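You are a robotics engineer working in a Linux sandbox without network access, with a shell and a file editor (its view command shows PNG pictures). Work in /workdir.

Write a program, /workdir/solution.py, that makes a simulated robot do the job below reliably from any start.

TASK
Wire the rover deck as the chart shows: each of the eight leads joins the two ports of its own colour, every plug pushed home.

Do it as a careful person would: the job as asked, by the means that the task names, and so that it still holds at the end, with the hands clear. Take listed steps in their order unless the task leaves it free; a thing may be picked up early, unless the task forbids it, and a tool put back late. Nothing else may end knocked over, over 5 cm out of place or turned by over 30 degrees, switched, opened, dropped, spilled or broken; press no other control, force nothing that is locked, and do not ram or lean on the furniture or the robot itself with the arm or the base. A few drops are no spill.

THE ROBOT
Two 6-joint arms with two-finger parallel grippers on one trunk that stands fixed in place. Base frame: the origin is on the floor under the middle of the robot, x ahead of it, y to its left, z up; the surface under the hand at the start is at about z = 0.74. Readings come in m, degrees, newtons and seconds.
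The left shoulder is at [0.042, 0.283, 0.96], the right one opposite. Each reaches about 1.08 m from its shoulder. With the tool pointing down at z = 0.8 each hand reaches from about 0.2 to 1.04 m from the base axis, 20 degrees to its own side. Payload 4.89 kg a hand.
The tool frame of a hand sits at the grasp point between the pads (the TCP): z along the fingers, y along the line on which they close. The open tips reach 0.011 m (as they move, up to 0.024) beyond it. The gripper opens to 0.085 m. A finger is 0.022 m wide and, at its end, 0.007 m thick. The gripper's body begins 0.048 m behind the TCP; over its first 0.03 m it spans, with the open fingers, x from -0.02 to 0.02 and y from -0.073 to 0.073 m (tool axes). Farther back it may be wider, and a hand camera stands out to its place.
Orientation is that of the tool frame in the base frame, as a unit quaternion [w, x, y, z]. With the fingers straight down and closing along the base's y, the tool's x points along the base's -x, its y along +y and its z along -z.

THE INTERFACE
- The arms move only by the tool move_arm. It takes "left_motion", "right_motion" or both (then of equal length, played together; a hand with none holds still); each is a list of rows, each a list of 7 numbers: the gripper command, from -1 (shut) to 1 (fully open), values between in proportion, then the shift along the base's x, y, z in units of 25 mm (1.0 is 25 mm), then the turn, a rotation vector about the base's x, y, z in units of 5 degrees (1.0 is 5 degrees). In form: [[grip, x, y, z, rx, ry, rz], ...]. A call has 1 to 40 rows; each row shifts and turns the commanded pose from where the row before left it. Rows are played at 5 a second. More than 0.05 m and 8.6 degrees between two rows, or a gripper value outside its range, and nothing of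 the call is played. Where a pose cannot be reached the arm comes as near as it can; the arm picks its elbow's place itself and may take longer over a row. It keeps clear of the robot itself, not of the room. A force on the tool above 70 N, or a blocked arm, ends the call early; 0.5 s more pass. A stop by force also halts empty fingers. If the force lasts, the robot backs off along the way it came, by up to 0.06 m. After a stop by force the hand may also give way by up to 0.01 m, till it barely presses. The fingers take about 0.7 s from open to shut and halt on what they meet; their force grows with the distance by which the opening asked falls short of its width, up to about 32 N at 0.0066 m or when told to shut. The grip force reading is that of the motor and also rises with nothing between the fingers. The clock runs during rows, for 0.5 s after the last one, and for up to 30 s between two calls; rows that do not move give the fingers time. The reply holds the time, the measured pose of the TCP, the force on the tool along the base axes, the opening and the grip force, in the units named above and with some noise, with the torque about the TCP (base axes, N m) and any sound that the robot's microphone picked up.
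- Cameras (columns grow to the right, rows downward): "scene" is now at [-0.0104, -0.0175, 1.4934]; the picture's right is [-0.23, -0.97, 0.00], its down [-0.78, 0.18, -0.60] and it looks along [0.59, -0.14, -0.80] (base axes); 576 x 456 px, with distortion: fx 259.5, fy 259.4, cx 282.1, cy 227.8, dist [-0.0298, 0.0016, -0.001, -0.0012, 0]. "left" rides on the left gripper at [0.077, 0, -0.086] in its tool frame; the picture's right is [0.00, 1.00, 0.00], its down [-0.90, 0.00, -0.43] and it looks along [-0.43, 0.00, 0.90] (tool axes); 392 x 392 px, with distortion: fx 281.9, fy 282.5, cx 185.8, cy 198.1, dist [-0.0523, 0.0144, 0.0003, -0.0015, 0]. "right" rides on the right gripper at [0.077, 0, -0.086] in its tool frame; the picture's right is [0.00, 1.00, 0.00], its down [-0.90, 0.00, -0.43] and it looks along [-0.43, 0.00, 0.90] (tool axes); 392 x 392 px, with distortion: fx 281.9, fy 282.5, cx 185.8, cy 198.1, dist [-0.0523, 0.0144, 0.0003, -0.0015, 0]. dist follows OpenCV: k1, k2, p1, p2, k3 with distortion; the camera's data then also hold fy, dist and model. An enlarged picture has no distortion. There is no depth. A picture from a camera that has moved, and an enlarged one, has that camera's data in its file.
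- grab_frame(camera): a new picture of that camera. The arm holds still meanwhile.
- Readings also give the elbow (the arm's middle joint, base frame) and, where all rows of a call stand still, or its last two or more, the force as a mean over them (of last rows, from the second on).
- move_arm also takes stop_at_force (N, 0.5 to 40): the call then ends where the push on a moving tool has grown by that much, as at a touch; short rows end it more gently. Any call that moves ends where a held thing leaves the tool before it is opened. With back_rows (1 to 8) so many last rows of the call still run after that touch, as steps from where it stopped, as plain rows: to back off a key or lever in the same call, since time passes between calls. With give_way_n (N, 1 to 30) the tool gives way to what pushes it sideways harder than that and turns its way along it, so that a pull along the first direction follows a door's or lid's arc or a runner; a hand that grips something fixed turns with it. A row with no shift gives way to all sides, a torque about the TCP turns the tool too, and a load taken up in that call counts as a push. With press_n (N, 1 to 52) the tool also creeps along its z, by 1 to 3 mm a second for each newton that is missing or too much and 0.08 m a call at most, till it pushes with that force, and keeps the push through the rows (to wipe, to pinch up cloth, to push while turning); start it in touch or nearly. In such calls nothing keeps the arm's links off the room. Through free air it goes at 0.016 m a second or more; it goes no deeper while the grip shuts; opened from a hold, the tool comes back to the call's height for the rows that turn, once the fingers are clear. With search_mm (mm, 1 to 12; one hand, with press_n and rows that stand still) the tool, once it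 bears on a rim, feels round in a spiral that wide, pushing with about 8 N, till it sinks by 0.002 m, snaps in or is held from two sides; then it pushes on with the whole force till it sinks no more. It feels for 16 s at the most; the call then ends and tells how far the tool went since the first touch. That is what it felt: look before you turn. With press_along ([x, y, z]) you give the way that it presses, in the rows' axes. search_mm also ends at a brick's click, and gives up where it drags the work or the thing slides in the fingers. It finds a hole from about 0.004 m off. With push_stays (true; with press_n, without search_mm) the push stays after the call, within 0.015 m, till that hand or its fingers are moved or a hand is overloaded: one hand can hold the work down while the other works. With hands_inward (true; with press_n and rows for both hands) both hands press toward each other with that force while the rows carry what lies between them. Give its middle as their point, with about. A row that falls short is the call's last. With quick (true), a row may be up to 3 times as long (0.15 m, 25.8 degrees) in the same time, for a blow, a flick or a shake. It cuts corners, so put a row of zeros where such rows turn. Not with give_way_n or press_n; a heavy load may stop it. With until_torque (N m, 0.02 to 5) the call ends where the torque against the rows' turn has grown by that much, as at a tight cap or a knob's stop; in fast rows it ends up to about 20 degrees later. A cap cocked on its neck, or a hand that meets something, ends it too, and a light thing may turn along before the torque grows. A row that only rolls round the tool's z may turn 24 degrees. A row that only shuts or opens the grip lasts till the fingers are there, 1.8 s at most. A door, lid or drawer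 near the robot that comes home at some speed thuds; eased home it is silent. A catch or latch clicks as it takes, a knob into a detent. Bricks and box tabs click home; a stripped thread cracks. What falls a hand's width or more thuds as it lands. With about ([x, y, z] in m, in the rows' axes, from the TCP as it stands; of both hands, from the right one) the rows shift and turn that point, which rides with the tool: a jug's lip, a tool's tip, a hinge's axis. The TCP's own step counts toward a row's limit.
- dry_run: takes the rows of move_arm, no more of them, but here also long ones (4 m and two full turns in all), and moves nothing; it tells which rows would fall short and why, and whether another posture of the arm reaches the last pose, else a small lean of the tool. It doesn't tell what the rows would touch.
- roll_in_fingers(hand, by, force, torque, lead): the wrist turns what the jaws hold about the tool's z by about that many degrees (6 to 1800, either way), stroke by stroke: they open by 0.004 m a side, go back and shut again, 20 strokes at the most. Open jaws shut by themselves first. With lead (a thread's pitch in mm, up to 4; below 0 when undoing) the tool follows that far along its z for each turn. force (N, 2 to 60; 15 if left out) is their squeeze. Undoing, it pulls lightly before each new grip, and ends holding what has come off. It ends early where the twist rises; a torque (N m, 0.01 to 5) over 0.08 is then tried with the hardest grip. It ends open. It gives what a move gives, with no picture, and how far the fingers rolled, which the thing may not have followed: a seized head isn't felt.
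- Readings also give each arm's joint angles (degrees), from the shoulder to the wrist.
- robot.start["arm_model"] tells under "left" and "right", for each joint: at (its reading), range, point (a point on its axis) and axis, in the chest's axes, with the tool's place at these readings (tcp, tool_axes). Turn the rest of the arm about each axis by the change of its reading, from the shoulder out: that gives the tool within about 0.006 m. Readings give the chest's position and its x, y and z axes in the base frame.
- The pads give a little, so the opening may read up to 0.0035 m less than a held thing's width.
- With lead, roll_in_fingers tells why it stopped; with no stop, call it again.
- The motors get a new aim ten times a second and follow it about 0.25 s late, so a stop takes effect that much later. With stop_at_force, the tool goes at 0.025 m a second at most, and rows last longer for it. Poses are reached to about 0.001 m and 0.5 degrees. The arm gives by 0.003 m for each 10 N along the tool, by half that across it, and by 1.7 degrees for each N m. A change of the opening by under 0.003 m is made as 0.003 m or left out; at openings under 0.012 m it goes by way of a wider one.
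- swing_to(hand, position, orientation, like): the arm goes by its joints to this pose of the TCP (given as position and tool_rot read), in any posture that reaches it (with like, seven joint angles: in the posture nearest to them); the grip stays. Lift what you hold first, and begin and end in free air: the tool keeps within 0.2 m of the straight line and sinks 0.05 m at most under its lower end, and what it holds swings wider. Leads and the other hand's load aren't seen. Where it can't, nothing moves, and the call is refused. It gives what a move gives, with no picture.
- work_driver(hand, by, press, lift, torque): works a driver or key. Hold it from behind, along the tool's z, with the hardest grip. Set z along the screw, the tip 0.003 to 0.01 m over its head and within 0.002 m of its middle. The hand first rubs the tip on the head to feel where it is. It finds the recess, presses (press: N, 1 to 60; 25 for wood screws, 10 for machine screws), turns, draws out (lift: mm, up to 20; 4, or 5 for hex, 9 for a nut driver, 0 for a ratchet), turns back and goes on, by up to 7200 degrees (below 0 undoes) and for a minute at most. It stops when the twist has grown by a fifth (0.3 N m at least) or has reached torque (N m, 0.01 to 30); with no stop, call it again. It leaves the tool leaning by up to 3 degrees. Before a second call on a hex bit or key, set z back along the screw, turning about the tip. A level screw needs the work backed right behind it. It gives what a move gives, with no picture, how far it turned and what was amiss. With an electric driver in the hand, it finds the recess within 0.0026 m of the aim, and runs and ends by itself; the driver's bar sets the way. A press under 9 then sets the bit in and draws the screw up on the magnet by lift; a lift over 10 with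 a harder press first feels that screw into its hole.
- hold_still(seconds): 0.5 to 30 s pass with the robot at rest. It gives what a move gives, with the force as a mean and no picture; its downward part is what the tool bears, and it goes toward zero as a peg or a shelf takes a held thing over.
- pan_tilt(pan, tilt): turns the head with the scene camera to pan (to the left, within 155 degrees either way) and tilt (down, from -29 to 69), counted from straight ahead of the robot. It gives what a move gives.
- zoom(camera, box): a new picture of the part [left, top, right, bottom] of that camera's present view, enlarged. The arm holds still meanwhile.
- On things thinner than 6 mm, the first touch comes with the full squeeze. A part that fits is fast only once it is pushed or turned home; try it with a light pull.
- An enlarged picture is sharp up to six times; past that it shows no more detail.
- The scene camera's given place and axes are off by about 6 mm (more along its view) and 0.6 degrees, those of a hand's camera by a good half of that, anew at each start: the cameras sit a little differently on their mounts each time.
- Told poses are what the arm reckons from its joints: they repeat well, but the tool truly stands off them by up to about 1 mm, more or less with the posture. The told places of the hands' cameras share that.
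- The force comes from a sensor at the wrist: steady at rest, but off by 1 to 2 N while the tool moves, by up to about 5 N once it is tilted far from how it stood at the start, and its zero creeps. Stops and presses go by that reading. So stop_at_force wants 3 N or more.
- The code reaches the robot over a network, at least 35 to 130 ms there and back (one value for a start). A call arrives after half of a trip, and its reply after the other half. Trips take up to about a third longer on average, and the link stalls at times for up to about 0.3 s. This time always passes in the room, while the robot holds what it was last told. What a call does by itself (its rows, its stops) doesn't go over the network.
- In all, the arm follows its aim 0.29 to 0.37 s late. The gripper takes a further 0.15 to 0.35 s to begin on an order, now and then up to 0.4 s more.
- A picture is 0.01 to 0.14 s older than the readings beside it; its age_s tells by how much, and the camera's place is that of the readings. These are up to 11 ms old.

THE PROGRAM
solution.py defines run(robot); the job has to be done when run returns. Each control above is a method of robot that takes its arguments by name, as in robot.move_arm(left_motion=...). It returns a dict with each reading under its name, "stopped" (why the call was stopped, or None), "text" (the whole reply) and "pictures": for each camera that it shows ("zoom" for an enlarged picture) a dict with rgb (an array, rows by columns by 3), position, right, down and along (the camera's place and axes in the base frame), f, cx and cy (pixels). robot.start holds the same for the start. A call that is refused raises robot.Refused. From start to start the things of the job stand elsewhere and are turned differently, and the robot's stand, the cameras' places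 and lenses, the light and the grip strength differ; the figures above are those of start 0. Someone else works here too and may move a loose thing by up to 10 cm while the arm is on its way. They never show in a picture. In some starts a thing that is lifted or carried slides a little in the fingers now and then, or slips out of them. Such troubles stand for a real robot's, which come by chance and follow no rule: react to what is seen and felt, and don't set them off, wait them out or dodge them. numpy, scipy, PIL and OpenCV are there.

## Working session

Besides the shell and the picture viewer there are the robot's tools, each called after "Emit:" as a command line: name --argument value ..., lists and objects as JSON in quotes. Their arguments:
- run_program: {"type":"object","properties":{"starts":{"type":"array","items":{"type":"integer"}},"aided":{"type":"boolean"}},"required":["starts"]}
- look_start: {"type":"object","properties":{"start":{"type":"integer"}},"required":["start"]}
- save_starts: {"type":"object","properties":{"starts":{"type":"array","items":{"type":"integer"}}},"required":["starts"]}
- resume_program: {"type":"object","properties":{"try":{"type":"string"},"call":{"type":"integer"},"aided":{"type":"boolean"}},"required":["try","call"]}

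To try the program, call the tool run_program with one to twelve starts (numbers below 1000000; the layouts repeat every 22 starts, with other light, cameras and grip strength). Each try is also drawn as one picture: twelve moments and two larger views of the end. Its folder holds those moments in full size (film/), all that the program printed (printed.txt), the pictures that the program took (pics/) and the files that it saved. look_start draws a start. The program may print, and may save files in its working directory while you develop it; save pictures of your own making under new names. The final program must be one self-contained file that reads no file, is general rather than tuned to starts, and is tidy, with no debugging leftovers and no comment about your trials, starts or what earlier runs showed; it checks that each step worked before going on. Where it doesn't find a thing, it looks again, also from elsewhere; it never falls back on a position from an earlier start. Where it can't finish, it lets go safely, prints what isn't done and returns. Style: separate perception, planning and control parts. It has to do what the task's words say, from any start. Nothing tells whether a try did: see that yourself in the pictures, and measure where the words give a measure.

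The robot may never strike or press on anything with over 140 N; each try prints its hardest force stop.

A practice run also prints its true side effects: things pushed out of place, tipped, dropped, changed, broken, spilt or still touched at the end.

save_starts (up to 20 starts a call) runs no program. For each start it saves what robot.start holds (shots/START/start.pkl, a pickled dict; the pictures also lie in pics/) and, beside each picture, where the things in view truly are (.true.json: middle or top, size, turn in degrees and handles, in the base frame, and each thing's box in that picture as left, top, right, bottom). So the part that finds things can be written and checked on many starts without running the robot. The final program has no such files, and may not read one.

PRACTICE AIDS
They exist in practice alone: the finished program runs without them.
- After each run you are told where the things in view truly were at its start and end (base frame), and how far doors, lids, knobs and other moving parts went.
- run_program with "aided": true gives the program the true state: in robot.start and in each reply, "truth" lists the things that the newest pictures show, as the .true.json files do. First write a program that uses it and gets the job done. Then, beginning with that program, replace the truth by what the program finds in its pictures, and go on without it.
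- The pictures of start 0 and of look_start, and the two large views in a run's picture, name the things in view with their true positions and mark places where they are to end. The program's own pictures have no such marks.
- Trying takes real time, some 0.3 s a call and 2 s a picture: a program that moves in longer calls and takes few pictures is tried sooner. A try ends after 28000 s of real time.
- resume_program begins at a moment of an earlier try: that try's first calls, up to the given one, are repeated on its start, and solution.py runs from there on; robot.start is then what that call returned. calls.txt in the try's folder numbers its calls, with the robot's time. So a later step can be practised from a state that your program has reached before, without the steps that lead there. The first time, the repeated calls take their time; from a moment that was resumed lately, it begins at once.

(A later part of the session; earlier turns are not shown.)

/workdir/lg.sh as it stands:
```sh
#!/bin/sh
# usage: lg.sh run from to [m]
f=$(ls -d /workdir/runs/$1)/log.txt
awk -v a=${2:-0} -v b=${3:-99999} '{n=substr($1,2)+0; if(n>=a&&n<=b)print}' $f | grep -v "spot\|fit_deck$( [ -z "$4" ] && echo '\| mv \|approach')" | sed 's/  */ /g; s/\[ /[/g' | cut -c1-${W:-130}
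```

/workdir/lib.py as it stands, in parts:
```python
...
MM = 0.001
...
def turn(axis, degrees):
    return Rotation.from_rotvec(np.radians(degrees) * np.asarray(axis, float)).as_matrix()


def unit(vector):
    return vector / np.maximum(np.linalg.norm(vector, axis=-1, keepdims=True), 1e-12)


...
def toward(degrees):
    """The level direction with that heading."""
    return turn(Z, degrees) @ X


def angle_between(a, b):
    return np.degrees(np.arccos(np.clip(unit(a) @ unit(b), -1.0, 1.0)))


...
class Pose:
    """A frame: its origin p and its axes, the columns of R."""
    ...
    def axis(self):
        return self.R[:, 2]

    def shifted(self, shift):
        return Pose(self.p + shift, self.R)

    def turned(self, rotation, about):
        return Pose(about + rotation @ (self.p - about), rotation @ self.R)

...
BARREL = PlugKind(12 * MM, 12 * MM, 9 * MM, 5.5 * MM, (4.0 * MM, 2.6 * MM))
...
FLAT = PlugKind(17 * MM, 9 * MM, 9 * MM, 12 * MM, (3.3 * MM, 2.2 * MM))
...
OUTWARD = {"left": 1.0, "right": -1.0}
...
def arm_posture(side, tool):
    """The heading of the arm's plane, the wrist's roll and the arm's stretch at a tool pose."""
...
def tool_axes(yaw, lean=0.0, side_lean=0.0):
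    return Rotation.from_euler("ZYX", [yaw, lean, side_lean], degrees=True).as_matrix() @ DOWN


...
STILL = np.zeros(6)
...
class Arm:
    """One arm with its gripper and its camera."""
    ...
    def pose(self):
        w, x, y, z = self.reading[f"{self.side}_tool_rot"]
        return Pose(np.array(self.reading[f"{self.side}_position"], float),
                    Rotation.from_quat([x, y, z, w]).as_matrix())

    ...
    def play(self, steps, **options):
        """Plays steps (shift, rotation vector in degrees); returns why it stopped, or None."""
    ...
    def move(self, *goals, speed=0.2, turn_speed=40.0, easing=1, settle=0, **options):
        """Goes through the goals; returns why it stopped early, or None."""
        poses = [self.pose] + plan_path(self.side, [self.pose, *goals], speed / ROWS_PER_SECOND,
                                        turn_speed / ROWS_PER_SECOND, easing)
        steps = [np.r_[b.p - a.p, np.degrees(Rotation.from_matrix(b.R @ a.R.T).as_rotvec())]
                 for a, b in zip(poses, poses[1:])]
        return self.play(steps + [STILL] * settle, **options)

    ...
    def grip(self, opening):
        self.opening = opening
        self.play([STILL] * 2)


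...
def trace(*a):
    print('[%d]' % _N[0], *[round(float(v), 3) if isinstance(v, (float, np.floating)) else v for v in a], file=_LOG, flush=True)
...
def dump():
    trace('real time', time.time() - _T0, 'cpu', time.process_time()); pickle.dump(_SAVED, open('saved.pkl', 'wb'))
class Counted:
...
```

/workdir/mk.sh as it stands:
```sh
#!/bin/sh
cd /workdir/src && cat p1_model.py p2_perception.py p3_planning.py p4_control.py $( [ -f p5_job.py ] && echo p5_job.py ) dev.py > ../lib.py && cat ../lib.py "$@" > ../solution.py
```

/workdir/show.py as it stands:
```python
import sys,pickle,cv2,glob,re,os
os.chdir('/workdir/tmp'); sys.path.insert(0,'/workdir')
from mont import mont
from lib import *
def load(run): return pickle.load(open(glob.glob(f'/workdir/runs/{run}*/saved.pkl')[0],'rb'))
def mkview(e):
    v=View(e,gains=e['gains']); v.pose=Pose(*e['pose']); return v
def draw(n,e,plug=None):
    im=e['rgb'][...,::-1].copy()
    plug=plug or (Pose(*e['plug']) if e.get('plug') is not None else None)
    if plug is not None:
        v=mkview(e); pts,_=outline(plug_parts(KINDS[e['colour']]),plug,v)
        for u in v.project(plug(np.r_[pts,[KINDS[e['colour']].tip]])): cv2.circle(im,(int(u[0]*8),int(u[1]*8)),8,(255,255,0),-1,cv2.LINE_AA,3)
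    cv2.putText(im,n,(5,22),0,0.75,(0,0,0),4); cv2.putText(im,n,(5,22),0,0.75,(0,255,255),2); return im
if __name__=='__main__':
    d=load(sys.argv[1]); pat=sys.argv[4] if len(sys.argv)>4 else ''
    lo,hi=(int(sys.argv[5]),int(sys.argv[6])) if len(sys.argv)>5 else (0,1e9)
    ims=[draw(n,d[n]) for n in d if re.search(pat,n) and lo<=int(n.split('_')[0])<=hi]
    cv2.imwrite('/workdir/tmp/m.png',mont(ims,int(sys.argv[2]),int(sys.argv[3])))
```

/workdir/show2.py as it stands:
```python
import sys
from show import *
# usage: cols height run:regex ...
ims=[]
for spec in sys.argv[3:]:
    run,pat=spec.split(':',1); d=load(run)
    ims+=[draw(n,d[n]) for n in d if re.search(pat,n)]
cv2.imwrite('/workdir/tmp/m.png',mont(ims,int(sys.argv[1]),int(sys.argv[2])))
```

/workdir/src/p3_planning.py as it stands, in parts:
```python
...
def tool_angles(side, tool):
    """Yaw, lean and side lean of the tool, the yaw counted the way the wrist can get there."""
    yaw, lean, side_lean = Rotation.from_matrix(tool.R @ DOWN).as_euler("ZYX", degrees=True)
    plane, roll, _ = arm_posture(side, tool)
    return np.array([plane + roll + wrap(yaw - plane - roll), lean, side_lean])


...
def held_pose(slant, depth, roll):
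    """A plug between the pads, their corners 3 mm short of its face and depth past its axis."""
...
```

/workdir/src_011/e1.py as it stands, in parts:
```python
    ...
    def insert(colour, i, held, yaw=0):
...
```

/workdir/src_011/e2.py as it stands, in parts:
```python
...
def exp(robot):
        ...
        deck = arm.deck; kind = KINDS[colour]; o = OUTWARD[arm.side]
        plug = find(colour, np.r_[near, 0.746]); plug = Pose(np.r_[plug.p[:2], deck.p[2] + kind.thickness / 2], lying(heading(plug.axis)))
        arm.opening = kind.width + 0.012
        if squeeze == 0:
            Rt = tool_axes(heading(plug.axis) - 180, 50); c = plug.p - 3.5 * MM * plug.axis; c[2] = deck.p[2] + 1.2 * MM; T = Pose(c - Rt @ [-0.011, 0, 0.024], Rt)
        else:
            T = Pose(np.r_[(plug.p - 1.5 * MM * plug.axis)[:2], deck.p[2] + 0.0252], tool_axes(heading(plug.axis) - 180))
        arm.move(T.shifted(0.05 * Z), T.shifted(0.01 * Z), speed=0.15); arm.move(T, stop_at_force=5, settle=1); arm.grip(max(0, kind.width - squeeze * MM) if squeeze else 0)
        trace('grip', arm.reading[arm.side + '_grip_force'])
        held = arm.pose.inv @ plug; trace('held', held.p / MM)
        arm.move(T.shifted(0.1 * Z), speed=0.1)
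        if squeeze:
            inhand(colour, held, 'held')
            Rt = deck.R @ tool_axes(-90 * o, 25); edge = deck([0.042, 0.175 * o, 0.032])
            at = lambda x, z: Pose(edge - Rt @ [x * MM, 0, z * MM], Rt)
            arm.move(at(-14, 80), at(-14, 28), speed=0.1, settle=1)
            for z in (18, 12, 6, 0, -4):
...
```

View /workdir/tmp/m.png

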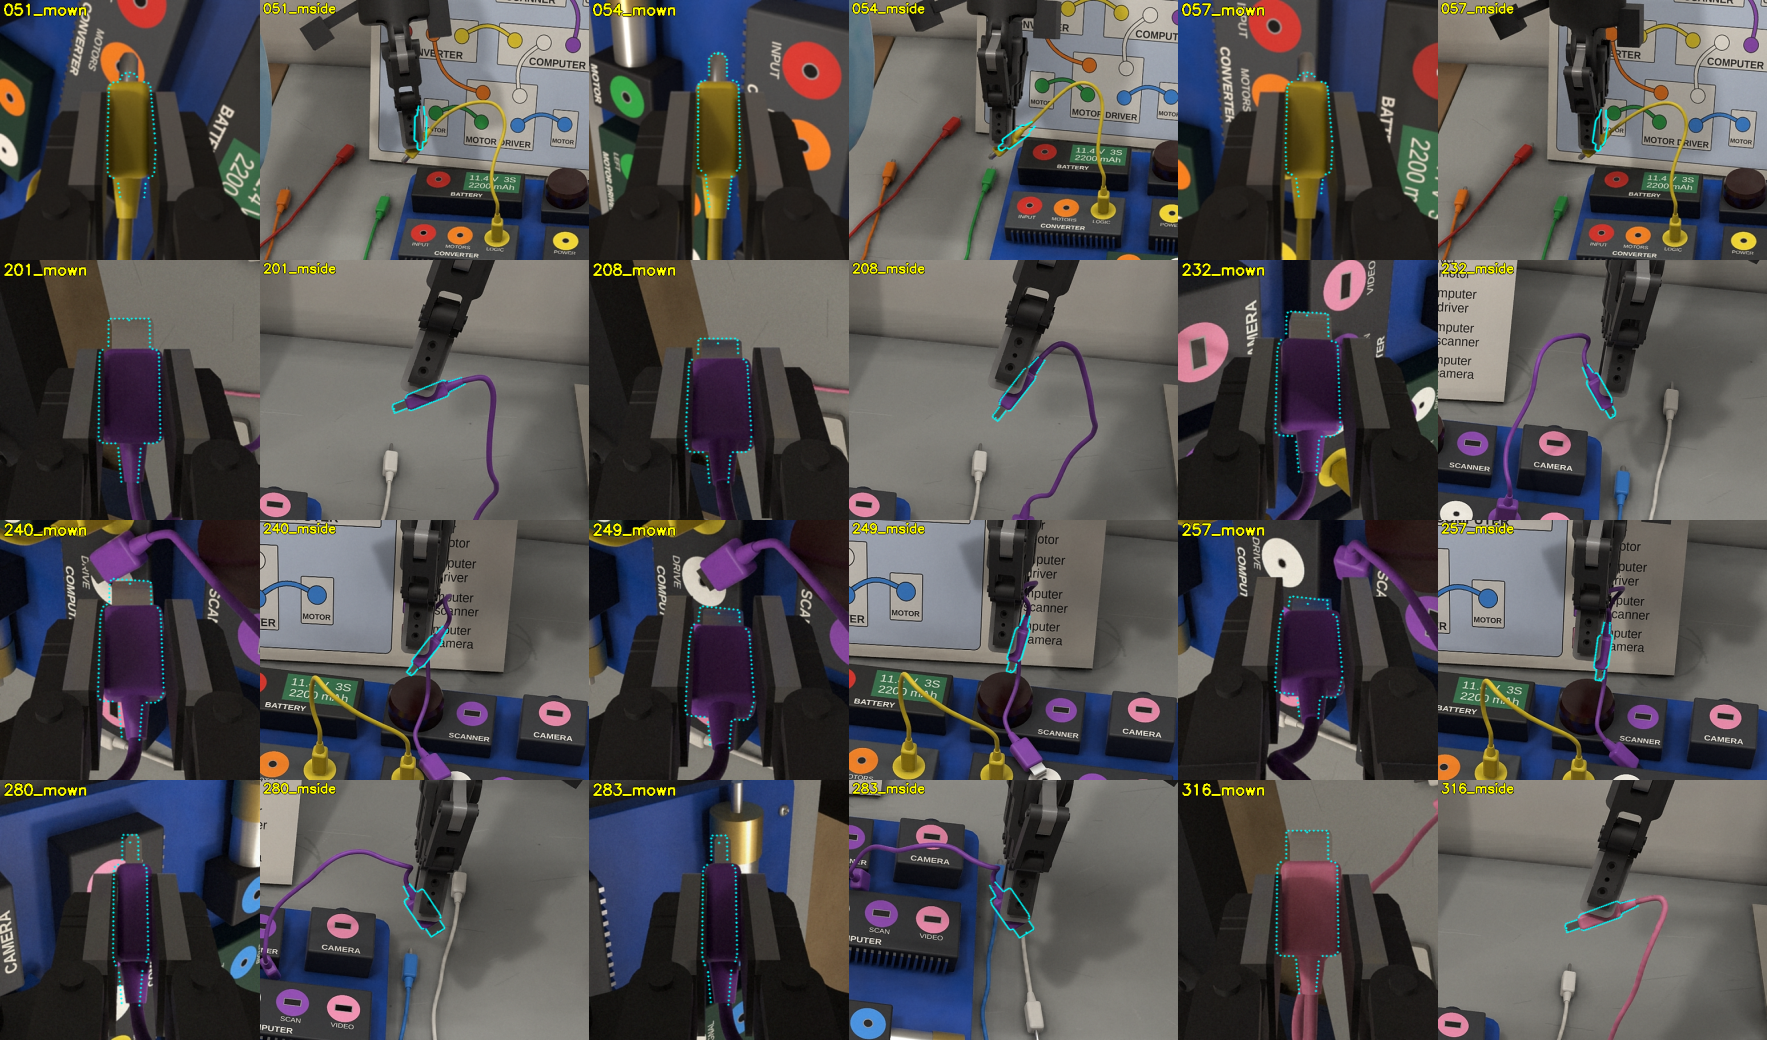

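```bash
cd /workdir && export W=110; grep -h "pop\|thud" runs/012_start{30,4,1}/log.txt | sed 's/  */ /g' | cut -c1-140; ./lg.sh 012_start30 84 300 | grep -v "truth\|grasp\|insertion"
```

```text
[198] mv r 481.2 16 [ 456.7 -174.9 1024.7] [ -0. -45. -0.] F [0.6 0.3 0.6] w 16.9 ['pop'] 
[214] gap1 [ 0.29 -1.59 3.82] 3 pop
[215] gap2 [ 0.65 -0.75 -0.34] popsnap
[235] gap1 [-1.2 0.01 6.19] 3 pop
[238] mv r 583.0 20 [561.2 64.9 897.4] [-90. 0. -35.] F [ 0.7 -0.3 -0.7] w 17.3 ['pop'] 
[243] gap1 [-4.46 -0.43 5.35] 6 poppop
[244] gap2 [-6.82 -0.81 -0.5 ] poppop
[252] gap1 [-2.76 -1.49 6.25] 4 poppop
[260] gap1 [1.52 0.73 6.23] 2 poppop
[286] gap1 [-0.11 0.28 1.15] 4 poppopsnap
[310] gap1 [-2.6 -0.28 4.81] 8 poppop
[311] gap2 [-2.41 -0.03 3.92] poppop
[322] gap1 [-1.03 -0.5 4.64] 7 poppop
[323] gap2 [-1.16 -0.57 2.2 ] poppop
[334] gap1 [ 1.37 -0.82 0.87] 9 poppopsnap
[354] gap1 [-1.09 -0.52 3.79] 8 poppop
[355] gap2 [-0.43 -0.35 -1.26] poppop
[363] gap1 [-0.41 0.06 4.8 ] 5 poppop
[364] gap2 [-0.77 0.28 4.03] poppop
[372] gap1 [-1.54 -0.36 4.55] 8 poppop
[373] gap2 [-1.98 -0.38 3.15] poppop
[409] gap1 [ 0.33 -1.92 3.99] 9 poppop
[410] gap2 [ 0.38 -2.11 3.84] poppop
[418] gap1 [ 0.26 -0.68 3.15] 7 poppopsnap
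[462] gap1 [-0.25 0.39 5.09] 3 poppop
[463] gap2 [-0.2 0.58 5.07] poppop
[617] gap1 [-0.68 0.08 2.07] 5 poppopsnap
[516] mv l 1048.5 7 [383.7 420.4 900.8] [-0. 10. -0.] F [-1.2 0.6 -1. ] w 19.6 ['thud'] 
[735] gap1 [-0.76 -2.27 2.38] 8 thud
[736] gap2 [-0.86 -2.58 1.81] thud
[747] gap1 [ 0.1 -0.05 0.96] 5 thudsnap
[767] gap1 [0.08 0.07 0.11] 3 thudsnap
[265] mv r 568.5 6 [ 688.2 -292.7 989.1] [-0. 22. 9.] F [-0.4 -0.5 1. ] w 85.1 ['thud'] 
[289] gap1 [-0.41 -6.27 -4.37] 2 thud
[290] gap2 [-0.35 -6.09 -7.73] thudsnap
[337] mv r 701.7 16 [679.7 -44. 916.1] [-90. -35. -0.] F [ 1.9 -0.7 0.5] w 0.0 ['pop'] row 4 (right hand): the held thing left the tool
[409] gap1 [2.1 6.98 9.43] 0 thudpop
[420] gap1 [-0.19 3.98 10.49] 1 thudpop
[447] gap1 [-1.54 0.32 5.46] 6 thudpop
[448] gap2 [-1.25 0.8 -1.35] thudpop
[510] gap1 [-5.25 2.85 6.92] 0 thudpop
[521] gap1 [-4.63 2.77 8.51] 0 thudpop
[532] gap1 [-4.1 3.1 8.62] 1 thudpop
[543] gap1 [-4.54 1.75 8.74] 1 thudpop
[573] gap1 [-0.14 -5.72 2.79] 3 thudpop
[574] gap2 [-0.21 -5.64 -0.93] thudpopsnap
[633] gap1 [ 1.91 5.46 10.23] 0 thudpop
[642] mv r 1426.1 38 [ 788.3 -155.6 908.4] [90. 1. 22.] F [-0.5 0.4 1. ] w 17.1 ['pop'] 
[689] gap1 [-0.09 1.11 4.6 ] 2 thudpoppop
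[690] gap2 [-0.16 1.38 0.38] thudpoppopsnap
[91] located purple [134.5 -211.2 8. ] yaw -128 pitch 24 roll -1 1.0
[98] measured c(-4.7,25.6) a45 r8 -> c(-2.8,24.6) a48 r8 [0.16 0.32]
[101] gap1 [0.01 -0.84 7.59] 4 
[106] measured c(-2.8,24.6) a48 r8 -> c(-3.3,25.4) a48 r8 [0.29 0.16]
[109] gap1 [1.34 -1.25 7.51] 3 
[114] measured c(-3.3,25.4) a48 r8 -> c(-2.7,27.1) a48 r8 [0.3 0.24]
[117] gap1 [1.99 0.99 8.15] 2 
[122] measured c(-2.7,27.1) a48 r8 -> c(-2.7,27.1) a48 r8 [0.32 0.21]
[125] gap1 [1.19 0.88 7.82] 3 
[127] TROUBLE purple the plug does not go in
[130] ==== PLUG purple [1] 301.9
[138] located purple [119.9 -222.5 15. ] yaw -127 pitch 12 roll 74 1.0
[145] measured c(0.2,22.0) a55 r-82 -> c(2.4,22.4) a55 r-82 [0.14 0.32]
[148] gap1 [-0.88 -1.15 6.5 ] 7 
[153] measured c(2.4,22.4) a55 r-82 -> c(7.0,11.0) a22 r-82 [0.35 0.07]
[156] measured c(2.4,22.4) a55 r-82 -> c(2.4,22.4) a55 r-82 [0.2 0.27]
[159] gap1 [-0.61 -0.37 7.89] 2 
[164] measured c(2.4,22.4) a55 r-82 -> c(7.4,11.3) a22 r-82 [0.35 0.03]
[167] measured c(2.4,22.4) a55 r-82 -> c(1.0,22.6) a52 r-82 [0.2 0.27]
[170] gap1 [-1.09 -0.8 7.55] 4 
[175] measured c(1.0,22.6) a52 r-82 -> c(7.2,13.6) a19 r-82 [0.37 0. ]
[178] measured c(1.0,22.6) a52 r-82 -> c(2.6,23.8) a52 r-82 [0.19 0.2 ]
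[181] gap1 [-0.34 -1.41 8. ] 5 
[183] TROUBLE purple the plug does not go in
[186] ==== PLUG purple [1] 460.8
[194] located purple [126.2 -196.8 11.3] yaw -130 pitch 23 roll -6 1.0
[194] UNPLUG ('purple', 0)
[201] measured c(-4.7,25.6) a45 r0 -> c(-8.1,26.9) a51 r0 [0.32 0.54]
[201] tipping [-71.63 -160. 42.33]
[208] measured c(-6.1,26.9) a43 r0 -> c(-9.4,24.5) a19 r0 [0.31 0.51]
[214] gap1 [0.29 -1.59 3.82] 3 pop
[215] gap2 [0.65 -0.75 -0.34] popsnap
[217] ==== PLUG purple [1] 534.4
[225] located purple [155.3 -190.7 17.6] yaw -124 pitch 44 roll 1 1.0
[232] measured c(-8.3,25.3) a35 r8 -> c(-8.5,26.4) a38 r8 [0.26 0.55]
[235] gap1 [-1.2 0.01 6.19] 3 pop
[240] measured c(-8.5,26.4) a38 r8 -> c(-9.3,25.8) a32 r8 [0.3 0.35]
[243] gap1 [-4.46 -0.43 5.35] 6 poppop
[244] gap2 [-6.82 -0.81 -0.5 ] poppop
[249] measured c(-9.3,25.8) a32 r8 -> c(-12.4,20.9) a11 r8 [0.39 0.31]
[252] gap1 [-2.76 -1.49 6.25] 4 poppop
[257] measured c(-12.4,20.9) a11 r8 -> c(-12.8,20.6) a2 r8 [0.32 0.22]
[260] gap1 [1.52 0.73 6.23] 2 poppop
[262] TROUBLE purple the plug does not go in
[265] ==== PLUG purple [1] 677.8
[273] located purple [108.7 -230.4 19.6] yaw -165 pitch 71 roll -1 0.943
[280] measured c(-1.4,22.3) a45 r90 -> c(-2.5,20.3) a42 r90 [0.04 0.32]
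[283] measured c(-1.4,22.3) a45 r90 -> c(-3.0,21.1) a42 r90 [0.14 0.23]
[286] gap1 [-0.11 0.28 1.15] 4 poppopsnap
[288] ==== PLUG pink [0, 1] 721.9
[296] located pink [-24.7 -362.2 4.8] yaw 177 pitch 2 roll -3 0.994
[300] located pink [222.9 -373.3 3.1] yaw -3 pitch 1 roll 2 0.975
```

```bash
cd /workdir && cat > src/e4.py <<'EOF'
def run(robot):
    try: exp(Counted(robot))
    finally: dump()
def exp(robot):
    side = 'left' if robot.start['left_gripper_width'] < 0.03 else 'right'
    arm = Arm(robot, side); arm.opening = 0; hover = arm.pose
    held = held_pose(45, 5 * MM, 0); f0 = arm.force
    def rep(name):
        trace(name, (arm.pose(held.p) - hover(held.p)) / MM, 'rot', round(angle_between(arm.pose.axis, hover.axis), 1), 'F', arm.force - f0, 'T', np.array(arm.reading[side + '_torque']), 'grip', arm.reading[side + '_grip_force'], arm.sounds); s = arm.sounds; arm.sounds = ''; return 'snap' in s
    def back():
        arm.move(arm.pose.shifted(0.012 * Z), speed=0.02); arm.move(hover, speed=0.02); arm.move(hover, speed=0.02); rep(' back')
    about = [float(v) for v in hover(held(BARREL.tip)) - hover.p]
    try:
        arm.play([STILL] * 2, press_n=26, press_along=[0, 0, -1], search_mm=5, about=about); rep('search26 about'); back()
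    except robot.Refused as e: trace('refused', e)
    for comp in (1, 0):
        arm.play([STILL] * 2, press_n=8, press_along=[0, 0, -1], search_mm=5); rep('search8')
        a = arm.pose.axis; d = -Z + comp * a * (-a[2]); d = d / -d[2]
        for i in range(7):
            arm.play([np.r_[d * 1.5 * MM, 0, 0, 0], STILL, STILL])
            if rep('  step comp%d' % comp): break
        arm.play([np.r_[-d * 1.5 * MM * max(i - 2, 0), 0, 0, 0], STILL]); rep('  relax')
        back()
    arm.play([STILL] * 2, press_n=26, press_along=[0, 0, -1], search_mm=5); rep('search26')
    a = arm.pose.axis; d = -Z + a * (-a[2]); d = d / -d[2]
    for i in range(7):
        arm.play([np.r_[d * 1.5 * MM, 0, 0, 0], STILL, STILL]); rep('  slip')
    arm.play([np.r_[-d * 9 * MM, 0, 0, 0], STILL]); rep('  relax')
    arm.grip(arm.width + 0.01); arm.move(arm.pose.shifted(-0.06 * arm.pose.axis)); arm.move(arm.pose.shifted(0.1 * Z))
    r = robot.dry_run(**{side + '_motion': [[1, 0, 0, 1, 0, 0, 0], [1, 30, 0, 0, 0, 0, 0], [1, -30, 0, 0, 0, 0, 0], [1, -22, 0, 0, 0, 0, 0]]}); trace(r)
    r = robot.dry_run(**{side + '_motion': [[1, 0, 0, 1, 0, 0, 0]]}); trace(r)
EOF
./mk.sh e4.py
```

```text
(no output)
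```

Emit:
resume_program --try "012_start2" --call 92

```text
start 2: the program ran to its end; ended at 286 s after 44 calls; force stops 0; side effects: wd purple lead a is still touched; picture: runs/013_start2/film.png
truly, at the start (base frame, m): red lead middle [0.625, 0.321, 0.743]; red plug middle [0.502, 0.311, 0.746], turned -84.0 degrees; red plug middle [0.748, 0.337, 0.746], turned -84.0 degrees; orange lead middle [0.765, 0.251, 0.743]; orange plug middle [0.642, 0.252, 0.746], turned -89.0 degrees; orange plug middle [0.889, 0.253, 0.746], turned -90.0 degrees; yellow lead middle [0.673, 0.271, 0.743]; yellow plug middle [0.551, 0.246, 0.746], turned -74.0 degrees; yellow plug middle [0.795, 0.291, 0.746], turned -81.0 degrees; green lead middle [0.691, 0.213, 0.743]; green plug middle [0.57, 0.191, 0.746], turned -79.0 degrees; green plug middle [0.812, 0.24, 0.746], turned -79.0 degrees; blue lead middle [0.639, -0.231, 0.743]; blue plug middle [0.516, -0.238, 0.746], turned -83.0 degrees; blue plug middle [0.762, -0.243, 0.746], turned -98.0 degrees; white lead middle [0.732, -0.231, 0.743]
truly, at the end (base frame, m): red lead middle [0.625, 0.321, 0.743]; red plug middle [0.502, 0.311, 0.746], turned -84.0 degrees; red plug middle [0.748, 0.337, 0.746], turned -84.0 degrees; orange lead middle [0.765, 0.25, 0.743]; orange plug middle [0.642, 0.251, 0.746], turned -90.0 degrees; orange plug middle [0.889, 0.253, 0.746], turned -90.0 degrees; yellow lead middle [0.683, -0.009, 0.876]; yellow plug middle [0.679, 0.034, 0.808], turned 1.0 degrees; yellow plug middle [0.678, -0.039, 0.81], turned 105.0 degrees; green lead middle [0.691, 0.214, 0.743]; green plug middle [0.569, 0.191, 0.746], turned -79.0 degrees; green plug middle [0.812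, 0.24, 0.746], turned -79.0 degrees; blue plug middle [0.762, -0.243, 0.746], turned -98.0 degrees; white lead middle [0.732, -0.231, 0.743]; white plug middle [0.855, -0.261, 0.746], turned -106.0 degrees; purple lead middle [0.722, -0.163, 0.825]
```

Emit:
resume_program --try "012_start4" --call 32

```text
start 4: the program ran to its end; ended at 132 s after 43 calls; force stops 0; side effects: none; picture: runs/014_start4/film.png
truly, at the start (base frame, m): red lead middle [0.44, 0.43, 0.743]; red plug middle [0.317, 0.429, 0.746], turned -88.0 degrees; red plug middle [0.564, 0.435, 0.746], turned -88.0 degrees; orange lead middle [0.467, 0.361, 0.743]; orange plug middle [0.343, 0.367, 0.746], turned -91.0 degrees; orange plug middle [0.591, 0.361, 0.746], turned -91.0 degrees; yellow lead middle [0.426, 0.321, 0.743]; yellow plug middle [0.303, 0.321, 0.746], turned -89.0 degrees; yellow plug middle [0.55, 0.325, 0.746], turned -89.0 degrees; green lead middle [0.416, 0.266, 0.743]; green plug middle [0.292, 0.263, 0.746], turned -87.0 degrees; green plug middle [0.539, 0.274, 0.746], turned -87.0 degrees; blue lead middle [0.531, -0.136, 0.743]; blue plug middle [0.41, -0.109, 0.746], turned -103.0 degrees; blue plug middle [0.651, -0.167, 0.746], turned -103.0 degrees; white lead middle [0.448, -0.186, 0.743]
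truly, at the end (base frame, m): red lead middle [0.44, 0.43, 0.743]; red plug middle [0.317, 0.429, 0.746], turned -88.0 degrees; red plug middle [0.564, 0.435, 0.746], turned -88.0 degrees; orange lead middle [0.467, 0.361, 0.743]; orange plug middle [0.343, 0.367, 0.746], turned -91.0 degrees; yellow lead middle [0.476, 0.209, 0.813]; yellow plug middle [0.479, 0.134, 0.809], turned 1.0 degrees; green lead middle [0.416, 0.266, 0.743]; green plug middle [0.292, 0.263, 0.746], turned -87.0 degrees; green plug middle [0.539, 0.274, 0.746], turned -87.0 degrees; blue lead middle [0.531, -0.136, 0.743]; blue plug middle [0.41, -0.109, 0.746], turned -103.0 degrees; blue plug middle [0.651, -0.167, 0.746], turned -103.0 degrees; white lead middle [0.448, -0.186, 0.743]; white plug middle [0.322, -0.173, 0.746], turned -97.0 degrees; white plug middle [0.573, -0.203, 0.746], turned -97.0 degrees
```

```bash
cd /workdir && ls runs | tail -2; W=900 ./lg.sh '013*'; W=150 ./lg.sh '014*'
```

```text
013_start2
014_start4
[3] search26 about [-0.4 -0.25 -79.8 ] rot 0.1 F [0. 0.1 0.2] T [-0.1 0. 0.01] grip 34.7 
[6] back [-0. 0.65 -0.3 ] rot 0.1 F [0.1 0.3 -0.3] T [-0.12 0.01 -0.01] grip 34.3 
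[7] search8 [-0.3 0.7 -80.3] rot 0.0 F [0.5 0.3 -0.1] T [-0.11 0.06 0. ] grip 35.0 
[8] step comp1 [-0.4 0.65 -81.2 ] rot 0.1 F [0.1 0.2 -0.2] T [-0.11 0. 0.01] grip 34.1 
[9] step comp1 [-0.2 0.55 -83.1 ] rot 0.1 F [0.3 -0.1 0. ] T [-0.07 0.06 0. ] grip 33.9 
[10] step comp1 [-0.2 0.75 -84.2 ] rot 0.1 F [0.2 0. -0.2] T [-0.08 0.02 0.01] grip 34.8 
[11] step comp1 [-0.4 0.85 -86.3 ] rot 0.1 F [0.3 -0.3 0. ] T [-0.03 0.03 0.01] grip 34.8 
[12] step comp1 [-0.4 0.75 -87.4 ] rot 0.1 F [0.3 -0.3 0.1] T [-0.03 0.04 0.01] grip 34.1 
[13] step comp1 [-0.3 0.75 -89.4 ] rot 0.1 F [0.1 -0.2 0.1] T [-0.05 0. 0.01] grip 34.8 
[14] step comp1 [-0.5 0.65 -90.4 ] rot 0.1 F [0.3 -0.1 0.3] T [-0.06 0.04 0.01] grip 34.7 
[15] relax [-0.3 0.45 -85.1 ] rot 0.1 F [0. -0.1 0.1] T [-0.06 -0.01 -0.02] grip 35.1 
[18] back [0.35 0.5 -0.09] rot 0.1 F [0.5 -0.3 -0.5] T [-0.03 0.07 -0.02] grip 34.8 
[19] search8 [-0.25 0.5 -80.29] rot 0.1 F [0.2 -0.1 0.4] T [-0.07 0.02 0. ] grip 35.1 
[20] step comp0 [-0.45 0.6 -82.29] rot 0.1 F [0. 0.1 0.3] T [-0.09 0. 0. ] grip 34.7 
[21] step comp0 [-0.15 0.5 -83.19] rot 0.1 F [-0.1 -0.1 0.2] T [-0.06 -0.01 -0.01] grip 35.1 
[22] step comp0 [-0.15 0.5 -85.09] rot 0.1 F [0.1 0.3 0. ] T [-0.12 0.02 0. ] grip 34.7 
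[23] step comp0 [-0.25 0.5 -86.09] rot 0.1 F [0.1 0.1 0. ] T [-0.1 0.02 0. ] grip 34.3 
[24] step comp0 [-0.05 0.4 -88.09] rot 0.1 F [0.1 0.3 0.1] T [-0.11 0.02 0. ] grip 34.5 
[25] step comp0 [-0.05 0.4 -89.29] rot 0.1 F [0.1 0.4 0.2] T [-0.12 0.01 0. ] grip 34.1 
[26] step comp0 [-0.25 0.5 -91.29] rot 0.1 F [0.1 0.1 0.4] T [-0.09 0.01 0. ] grip 34.7 
[27] relax [-0.35 0.4 -85.09] rot 0.1 F [0. 0. -0.3] T [-0.07 0. -0.01] grip 34.8 
[30] back [0.55 -0. 0.31] rot 0.1 F [0.2 0.2 -0.2] T [-0.11 0.03 -0.02] grip 34.7 
[31] search26 [0.25 0.2 -79.52] rot 0.3 F [0.3 -0.3 0.2] T [-0.04 0.03 0. ] grip 34.5 
[32] slip [0.25 0.3 -81.52] rot 0.3 F [0.1 0.1 0.3] T [-0.09 0.01 0. ] grip 34.3 
[33] slip [0.15 0.4 -82.72] rot 0.3 F [0.2 -0.3 0.1] T [-0.04 0.01 0. ] grip 34.6 
[34] slip [-0.05 0.2 -84.62] rot 0.3 F [0.3 -0.2 0.3] T [-0.05 0.04 0. ] grip 34.5 
[35] slip [0.35 0.3 -85.52] rot 0.3 F [0.1 -0.2 0.5] T [-0.05 0.01 0. ] grip 34.8 
[36] slip [-0.05 0.2 -87.62] rot 0.3 F [0.1 -0.1 0.2] T [-0.07 0. 0.01] grip 34.4 
[37] slip [0.05 0.3 -88.62] rot 0.3 F [0.5 -0.2 0.4] T [-0.04 0.05 0. ] grip 34.9 
[38] slip [0.35 0.2 -90.42] rot 0.3 F [0.3 -0.2 0.4] T [-0.05 0.04 -0.01] grip 34.2 
[39] relax [0.15 0.1 -81.82] rot 0.3 F [0.4 0. -0.1] T [-0.08 0.05 -0.02] grip 34.6 
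[43] {'stopped': None, 'text': 'left hand would fall short: row 2, 3, 4 (row 2: joint 3 at its end (1 is at the shoulder); short by 0.315 m and 0.0 degrees; another posture of the arm reaches the last pose)', 'left hand would fall short': 'row 2, 3, 4 (row 2: joint 3 at its end (1 is at the shoulder); short by 0.315 m and 0.0 degrees; another posture of the arm reaches the last pose)', 'pictures': {}}
[44] {'stopped': None, 'text': 'every row is in reach', 'every row is in reach': '', 'pictures': {}}
[44] real time 460.645 cpu 0.707
[3] search26 about [0.08 -0.22 -13.23] rot 1.3 F [0.6 -0.8 1.3] T [-0.2 -0.17 -0.14] grip 39.6 snap
[6] back [-0.56 0.17 -0.95] rot 0.2 F [0.6 -0.2 -0.1] T [-0.22 -0.04 -0.01] grip 39.9 pop
[7] search8 [0.65 -2.63 -9. ] rot 2.9 F [0.4 0.4 0.6] T [-0.27 -0.08 -0.06] grip 39.1 
[8] step comp1 [0.57 -2.58 -9.03] rot 2.8 F [0.4 0.8 3.3] T [-0.19 -0.04 -0.03] grip 39.5 
[9] step comp1 [0.52 -2.66 -8.99] rot 3.0 F [-0.3 -0.7 8.8] T [-0.1 -0.02 -0.01] grip 39.4 
[10] step comp1 [0.52 -2.73 -9.03] rot 3.1 F [-1. -0.3 12.2] T [-0.05 -0.03 -0.03] grip 39.7 
[11] step comp1 [0.67 -2.8 -9.29] rot 3.0 F [-4.1 -1.6 17.7] T [0.03 0.07 0.05] grip 39.5 
[12] step comp1 [0.23 -2.61 -9.69] rot 3.2 F [-2.3 -3.6 19.7] T [0. -0.01 -0.02] grip 39.8 
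[13] step comp1 [0.39 -2.14 -13.46] rot 3.0 F [-3.7 -4.1 14.2] T [-0.11 -0.01 0.01] grip 39.9 snap
[14] relax [0.32 -2.04 -13.42] rot 2.8 F [0.3 -2.5 -0.2] T [-0.34 -0.14 -0.12] grip 40.3 
[17] back [0.12 -0.04 -0.69] rot 0.5 F [0.3 0.4 -0.1] T [-0.28 -0.06 -0.06] grip 39.8 pop
[18] search8 [0.28 -3.18 -8.95] rot 2.1 F [0. -2.9 -0.7] T [-0.29 -0.07 -0.07] grip 39.7 
[19] step comp0 [0.38 -3.25 -8.9 ] rot 2.2 F [-0.2 -2.7 2.3] T [-0.26 -0.07 -0.06] grip 39.5 
[20] step comp0 [0.32 -3.28 -8.96] rot 2.6 F [-1.1 -1.7 8.4] T [-0.08 -0.05 -0.05] grip 39.7 
[21] step comp0 [0.3 -3.34 -9. ] rot 2.8 F [-1.5 -1.4 11.8] T [0.02 -0.05 -0.07] grip 39.7 
[22] step comp0 [0.33 -3.48 -8.99] rot 3.0 F [-1.8 -0.3 17.9] T [0.2 -0.01 -0.03] grip 39.7 
[23] step comp0 [0.22 -3.52 -9.39] rot 3.2 F [-2.3 0.5 21. ] T [0.29 0. -0.04] grip 39.9 
[24] step comp0 [0.2 -3.59 -9.62] rot 3.4 F [-2.8 1.7 24.1] T [0.35 0.01 -0.03] grip 39.5 
[25] step comp0 [0.38 -3.45 -9.86] rot 3.4 F [-2.9 2.1 28.3] T [0.44 0.06 0.02] grip 39.8 
[26] relax [0.28 -3.17 -9.86] rot 2.5 F [-1.1 -2.7 10.4] T [-0.13 -0.06 -0.06] grip 40.0 
[29] back [-0.37 -0.16 0.11] rot 0.4 F [-0.4 0.1 -0.2] T [-0.23 -0.12 -0.11] grip 40.0 
[30] search26 [0.67 -3.14 -15.58] rot 3.6 F [-0.1 0. 2. ] T [-0.26 -0.12 -0.11] grip 39.5 snap
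[31] slip [0.67 -3.21 -15.62] rot 3.7 F [-0.8 1.2 6.9] T [-0.22 -0.12 -0.09] grip 39.7 
[32] slip [0.6 -3.22 -15.65] rot 3.7 F [-0.9 -1.2 9.6] T [-0.19 -0.09 -0.09] grip 39.6 
[33] slip [0.62 -3.18 -15.58] rot 3.9 F [-1.5 -2.7 15.4] T [-0.15 -0.08 -0.04] grip 40.0 
[34] slip [0.62 -3.28 -15.68] rot 3.9 F [-2.1 -2.3 18.5] T [-0.1 -0.07 -0.05] grip 39.8 
[35] slip [0.62 -3.25 -15.63] rot 4.0 F [-5.8 -4. 24.4] T [-0.03 -0.04 -0.06] grip 39.8 
[36] slip [0.62 -3.25 -15.63] rot 4.0 F [-6. -3.3 27.6] T [-0.01 0.02 -0.02] grip 39.6 
[37] slip [0.59 -3.33 -15.67] rot 4.2 F [-6.6 -5.1 33.4] T [0.05 0.04 0.01] grip 39.4 
[38] relax [0.64 -3.22 -15.65] rot 3.7 F [-0.4 -1.4 6.9] T [-0.19 -0.09 -0.07] grip 39.9 
[42] {'stopped': None, 'text': 'left hand would fall short: row 2, 3, 4 (row 2: joint 3 at its end (1 is at the shoulder); short by 0.487 m and 0.0 de
[43] {'stopped': None, 'text': 'every row is in reach', 'every row is in reach': '', 'pictures': {}}
[43] real time 237.74 cpu 0.733
```

```bash
cd /workdir && grep -h "real time" runs/012*/log.txt; python3 - <<'EOF'
s=open('/workdir/src/e4.py').read()
i=s.index("    about = [")
s=s[:i].replace("side = 'left' if robot.start['left_gripper_width'] < 0.03 else 'right'","side = 'right'")+'''    tip = hover(held(FLAT.tip))
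    for name, n, rot, shift in (('plain14', 14, np.eye(3), 0 * X), ('pitch+6', 26, turn(Y, 6), 1.5 * MM * X), ('pitch-6', 26, turn(Y, -6), -1.5 * MM * Y), ('yaw5', 26, turn(Z, 5), 0 * X)):
        arm.move(hover.turned(rot, tip).shifted(shift), speed=0.02)
        about = [float(v) for v in arm.pose(held(FLAT.tip)) - arm.pose.p]
        arm.play([STILL] * 2, press_n=n, press_along=[0, 0, -1], search_mm=5, about=about); rep(name); trace(tool_angles(side, arm.pose), arm.reading['t']); back()
'''
open('/workdir/src/e4.py','w').write(s)
EOF
./mk.sh e4.py
```

```text
[1328] real time 4620.579 cpu 161.27
[542] real time 1338.432 cpu 54.101
[625] real time 1955.445 cpu 78.783
[771] real time 1746.259 cpu 74.363
```

Emit:
resume_program --try "012_start2" --call 92

```text
start 2: the program ran to its end; ended at 252 s after 22 calls; force stops 0; side effects: wd purple lead a is still touched; picture: runs/015_start2/film.png
truly, at the start (base frame, m): red lead middle [0.625, 0.321, 0.743]; red plug middle [0.502, 0.311, 0.746], turned -84.0 degrees; red plug middle [0.748, 0.337, 0.746], turned -84.0 degrees; orange lead middle [0.765, 0.251, 0.743]; orange plug middle [0.642, 0.252, 0.746], turned -89.0 degrees; orange plug middle [0.889, 0.253, 0.746], turned -90.0 degrees; yellow lead middle [0.673, 0.271, 0.743]; yellow plug middle [0.551, 0.246, 0.746], turned -74.0 degrees; yellow plug middle [0.795, 0.291, 0.746], turned -81.0 degrees; green lead middle [0.691, 0.213, 0.743]; green plug middle [0.57, 0.191, 0.746], turned -79.0 degrees; green plug middle [0.812, 0.24, 0.746], turned -79.0 degrees; blue lead middle [0.639, -0.231, 0.743]; blue plug middle [0.516, -0.238, 0.746], turned -83.0 degrees; blue plug middle [0.762, -0.243, 0.746], turned -98.0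 degrees; white lead middle [0.732, -0.231, 0.743]
truly, at the end (base frame, m): red lead middle [0.625, 0.321, 0.743]; red plug middle [0.502, 0.311, 0.746], turned -84.0 degrees; red plug middle [0.748, 0.337, 0.746], turned -84.0 degrees; orange lead middle [0.765, 0.25, 0.743]; orange plug middle [0.642, 0.251, 0.746], turned -90.0 degrees; orange plug middle [0.889, 0.253, 0.746], turned -90.0 degrees; yellow lead middle [0.683, -0.009, 0.876]; yellow plug middle [0.679, 0.034, 0.808], turned 1.0 degrees; yellow plug middle [0.678, -0.039, 0.81], turned 105.0 degrees; green lead middle [0.691, 0.214, 0.743]; green plug middle [0.569, 0.191, 0.746], turned -79.0 degrees; green plug middle [0.812, 0.24, 0.746], turned -79.0 degrees; blue plug middle [0.762, -0.243, 0.746], turned -98.0 degrees; white lead middle [0.732, -0.231, 0.743]; white plug middle [0.855, -0.261, 0.746], turned -106.0 degrees; purple lead middle [0.703, -0.163, 0.829]
```

```bash
cd /workdir; W=150 ./lg.sh '015*'
```

```text
[4] plain14 [0.8 0.01 -8.7 ] rot 0.5 F [-0.4 0.2 1.4] T [0.17 0.07 0.21] grip 43.0 
[4] [0. -45.03 0. ] 192.0
[7] back [-0.13 0.03 0.16] rot 0.2 F [-0.2 0.6 -0.3] T [0.13 -0.05 0.18] grip 43.2 
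[9] pitch+6 [2.65 -0.49 -13. ] rot 3.6 F [-1.2 -0.1 1. ] T [0.14 -0.07 0.19] grip 42.9 snap
[9] [-0.07 -41.47 0.52] 205.8
[12] back [0.84 -0.18 -0.25] rot 0.2 F [0.6 0.6 -0.6] T [0.14 0. 0.16] grip 42.6 pop
[14] pitch-6 [-8.4 -1.59 -9.57] rot 6.8 F [-0.6 -0.2 7.4] T [0.2 -0.22 0.26] grip 43.0 
[14] [0.1 -51.8 0.84] 227.7
[17] back [0.45 -0.95 -0.07] rot 0.2 F [-0.5 -0.2 -0.3] T [0.21 -0.08 0.26] grip 42.6 
[19] yaw5 [-0.5 -2.51 -16. ] rot 3.9 F [-0.3 0.3 0.9] T [0.17 -0.08 0.22] grip 42.9 
[19] [5.2 -47.33 -0.15] 247.9
[22] back [0.41 0.45 -0.12] rot 0.4 F [0.1 -0.1 -0.7] T [0.2 -0.05 0.24] grip 42.8 
[22] real time 175.58 cpu 0.499
```

```bash
cd /workdir && ./mk.sh && cat > t_dbg.py <<'EOF'
import os,sys,re,glob
os.chdir('/workdir/tmp'); sys.path.insert(0,'/workdir')
from lib import *
def ik(side,tool):
    wrist = tool.p - 0.242 * tool.axis - np.array([0.06, 0.42 * OUTWARD[side], 0.96])
    plane,roll,st=arm_posture(side,tool); across=turn(Z,plane)@Y; link=unit(np.cross(across,tool.axis)); fe=wrist+0.1*link; f=toward(plane)
    q4=np.degrees(np.arccos(np.clip((st**2-.425**2-.392**2)/(2*.425*.392),-1,1)))
    q2=np.degrees(np.arctan2(fe@f,fe[2]))-np.degrees(np.arccos(np.clip((.425**2+st**2-.392**2)/(2*.425*st),-1,1)))
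    pitch=np.degrees(np.arctan2(-link[2],-link@f))
    return np.round([plane,q2,q4,q2+q4+pitch,np.degrees(np.arccos(tool.axis@across)),roll,st*1000]), np.round((wrist+[0.06,0.42*OUTWARD[side],0.96])*1000)
seen=set()
for f in sorted(glob.glob('/workdir/runs/012*/log.txt')):
    last=None
    for l in open(f):
        if ' mv ' in l: last=l
        if 'out of reach' in l:
            side='left' if ' mv l' in last else 'right'; v=re.findall(r'\[([^\]]*)\]',last)
            p=np.array(v[1].split(),float)*MM; a=np.array(v[2].split(),float); k=(side,tuple((p*30).round()))
            if k in seen: continue
            seen.add(k); print(f[18:26],v[0],side,p/MM,a,*ik(side,Pose(p,tool_axes(*a))))
EOF
python3 t_dbg.py
```

```text
start1/l 450 right [ 655.8  -71.3 1009.6] [  3. -50.   0.] [ 25.  22. 110. 180. 107. -15. 467.] [ 471.  -81. 1165.]
start1/l 486 right [ 707.4 -225.8 1018.5] [29. 45. -0.] [ 10.  68.   1.  26. 103.  14. 817.] [ 857. -143. 1190.]
start1/l 693 right [631.5  45.9 886. ] [-120.  -41.    1.] [  34.   74.    8.   45.  107. -160.  815.] [ 707.  185. 1069.]
start1/l 696 right [627.8  41.7 922.6] [-120.  -41.    1.] [  34.   75.    0.   38.  107. -160.  818.] [ 704.  181. 1105.]
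start1/l 699 right [623.8  38.3 955.5] [-120.  -40.    1.] [  34.   73.    0.   36.  107. -160.  818.] [ 698.  175. 1141.]
start1/l 884 left [582.4  50.6 876.5] [ 15. -30.   0.] [-31.  27. 110. 159.  69.  42. 470.] [ 466.   19. 1086.]
start2/l 36 left [678.6 -38.7 917.5] [ 90. -49.  -0.] [-37.  78.   0.  43.  53. 139. 818.] [ 679. -221. 1076.]
start2/l 39 left [675.2 -34.2 956.8] [ 91. -48.  -1.] [-37.  75.   0.  41.  53. 139. 818.] [ 674. -214. 1119.]
start30/ 437 right [381.5  58.7 842.4] [-88. -55.  51.] [  65.   41.  105.  129.  158. -136.  500.] [189. 177. 930.]
start30/ 620 right [319.6  33.9 831.5] [-47. -80.   3.] [  70.   46.   91.   71.  155. -159.  571.] [148. 199. 873.]
start4/l 325 right [351.6  65.3 878.7] [-58. -52.  -0.] [  62.   36.   88.   91.  133. -133.  590.] [ 251.  227. 1028.]
start4/l 344 right [344.4  62.2 879.6] [-55. -50.  -0.] [  63.   34.   91.   97.  133. -129.  571.] [ 238.  214. 1035.]
start4/l 401 left [475.4 237.7 901.9] [ 41. -52. -53.] [  7.  45. 158. 269. 113.  22. 159.] [262. 308. 992.]
start4/l 422 left [482.3 251.7 914.5] [ 45. -53. -56.] [  9.  44. 158. 270. 114.  23. 159.] [264. 317. 996.]
start4/l 513 left [457.6 263.3 920.1] [ 57. -55. -53.] [ -6.  41. 158. 269.  86.  31. 158.] [ 231.  269. 1004.]
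start4/l 610 left [478.1 245.4 857.5] [ 27. -48. -41.] [ 10.  46. 158. 259. 118.  12. 160.] [285. 325. 980.]
```

```bash
cd /workdir && export W=120; ./lg.sh 012_start2 330 520 | grep "white\|grasp [0-9]"| grep -v " -44\| -47\|-12[34]\|===="; echo; ./lg.sh 012_start30 385 560 | grep "white\|grasp [0-9]\|measured" | grep -v "====" | head -30; echo; ./lg.sh 012_start4 500 640 | grep -B2 "did not shut" | head -12; python3 show2.py 6 280 '012_start2:^(228|251)_close' '012_start4:^(185_close|218_close|202_m|225_m)' '012_start30:^4[5-9].*_m(own|side)'; python3 -c "
import cv2
im=cv2.imread('/workdir/tmp/m.png'); cv2.imwrite('/workdir/tmp/m.png',im[:1120])"
```

```text
[334] located white [52.8 -190.5 4.9] yaw 174 pitch 2 roll -2 0.8
[342] located white [14.2 -402.1 15.1] yaw 87 pitch 63 roll 2 0.64
[342] grasp 7.049 ('c(-2.7,24.7) a50 r0', 24, [-92.0, -23.0, 1.0])
[347] TROUBLE white the fingers did not shut on the plug's body
[355] located white [53. -190.2 5.2] yaw 173 pitch -1 roll 4 0.888
[367] located white [-31.3 -466.2 -1.8] yaw 80 pitch 69 roll 12 0.582
[378] located white [56. -191.2 5.4] yaw 173 pitch 1 roll -1 0.797
[389] located white [59. -193.3 4.9] yaw 173 pitch 2 roll -0 0.797
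[400] located white [61.9 -195. 5.3] yaw 174 pitch 2 roll -1 0.797
[400] TROUBLE white no plug of the lead can be taken
[408] located white [61.8 -195. 4.6] yaw 174 pitch 2 roll -2 0.799
[412] located white [-4.3 -127.8 59.7] yaw -90 pitch -3 roll 18 0.768
[416] located white [14.7 -403.7 13.7] yaw 86 pitch 52 roll 6 0.667
[416] grasp 11.253 ('c(-1.7,24.7) a55 r0', 24, [-90.0, -17.0, 4.0])
[421] TROUBLE white the fingers did not shut on the plug's body
[429] located white [61.7 -195. 4.2] yaw 174 pitch 2 roll -2 0.799
[452] located white [64.2 -196.5 5.1] yaw 175 pitch 1 roll -1 0.804
[463] located white [66.1 -196.6 5.6] yaw 176 pitch 3 roll -1 0.806
[474] located white [61.1 -198.4 4.8] yaw 175 pitch 1 roll 3 0.756
[474] grasp 12.44 ('c(-6.0,26.9) a45 r15', 19, [9.0, 43.0, 21.0])
[519] grasp 10.909 ('c(1.1,22.3) a75 r0', 24, [1.0, 15.0, 0.0])

[400] measured c(-2.5,25.9) a55 r90 -> c(-1.7,26.5) a55 r90 [0.03 0.39]
[403] measured c(-2.5,25.9) a55 r90 -> c(-1.7,26.5) a55 r90 [0.07 0.45]
[406] measured c(-2.5,25.9) a55 r90 -> c(-1.7,26.5) a55 r90 [0.14 0.34]
[415] measured c(-1.7,26.5) a55 r90 -> c(-1.3,26.8) a55 r90 [0.15 0.37]
[428] located white [59.4 -229.5 3.8] yaw -171 pitch 3 roll -3 0.792
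[428] grasp 5.07 ('c(-1.7,24.7) a55 r0', 17, [9.0, 35.0, 0.0])
[437] TROUBLE white the right hand did not arrive: out of reach
[448] located white [-5.9 -218.3 5.4] yaw -135 pitch -1 roll 5 0.873
[448] grasp 21.113 ('c(1.0,22.5) a90 r15', 19, [44.0, 0.0, 15.0])
[452] located white [155.7 -285.6 4.7] yaw 26 pitch 3 roll 0 0.883
[452] grasp 1.839 ('c(-3.7,24.5) a45 r0', 24, [-154.0, 45.0, 0.0])
[468] measured c(-3.7,24.5) a45 r0 -> c(-4.1,24.2) a45 r0 [-0.02 0.2 ]
[471] measured c(-3.7,24.5) a45 r0 -> c(-4.3,25.3) a45 r0 [-0.06 0.1 ]
[474] measured c(-3.7,24.5) a45 r0 -> c(-4.7,25.1) a45 r0 [-0.01 0.19]
[474] TROUBLE white the held plug does not show
[485] located white [1.1 -214.2 9. ] yaw -114 pitch -30 roll -3 0.9
[489] located white [151.1 -272.8 10.4] yaw 56 pitch -17 roll -2 0.833
[489] grasp 7.633 ('c(-1.7,24.7) a55 r0', 24, [-126.0, 52.0, -2.0])
[496] measured c(-1.7,24.7) a55 r0 -> c(-5.4,28.2) a37 r0 [-0.02 0.25]
[499] measured c(-1.7,24.7) a55 r0 -> c(-4.4,27.7) a34 r0 [-0.09 0.14]
[502] measured c(-1.7,24.7) a55 r0 -> c(-4.9,28.5) a37 r0 [-0.02 0.18]
[502] TROUBLE white the held plug does not show
[513] located white [105.3 -260.9 14. ] yaw 81 pitch 54 roll 8 0.961
[513] grasp 1.481 ('c(-2.9,21.6) a35 r0', 24, [-93.0, 1.0, 5.0])
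[518] TROUBLE white the fingers did not shut on the plug's body
[526] located white [104.7 -262.4 6.4] yaw 90 pitch -22 roll 2 0.926
[526] grasp 16.108 ('c(0.3,25.5) a75 r0', 24, [-89.0, 37.0, 3.0])
[530] located white [104.3 -260.5 14.5] yaw 80 pitch 56 roll 9 0.971
[530] grasp 1.481 ('c(-2.9,21.6) a35 r0', 24, [-93.0, -1.0, 5.0])
[535] TROUBLE white the fingers did not shut on the plug's body

[528] located red [-85.9 314.9 12.9] yaw -88 pitch 31 roll -22 0.931
[528] grasp 7.22 ('c(-3.7,24.5) a45 r75', 22, [126.0, 0.0, 43.0])
[533] TROUBLE red the fingers did not shut on the plug's body
--
[545] located red [118.7 320.5 5.6] yaw -20 pitch 2 roll -0 0.98
[545] grasp 12.019 ('c(-3.6,27.4) a55 r0', 24, [160.0, 35.0, 0.0])
[550] TROUBLE red the fingers did not shut on the plug's body
--
[562] located red [-100.7 301.3 8.6] yaw -102 pitch 9 roll 11 0.979
[562] grasp 12.261 ('c(-3.7,24.5) a45 r0', 20, [88.0, 35.0, 14.0])
[567] TROUBLE red the fingers did not shut on the plug's body
--
```

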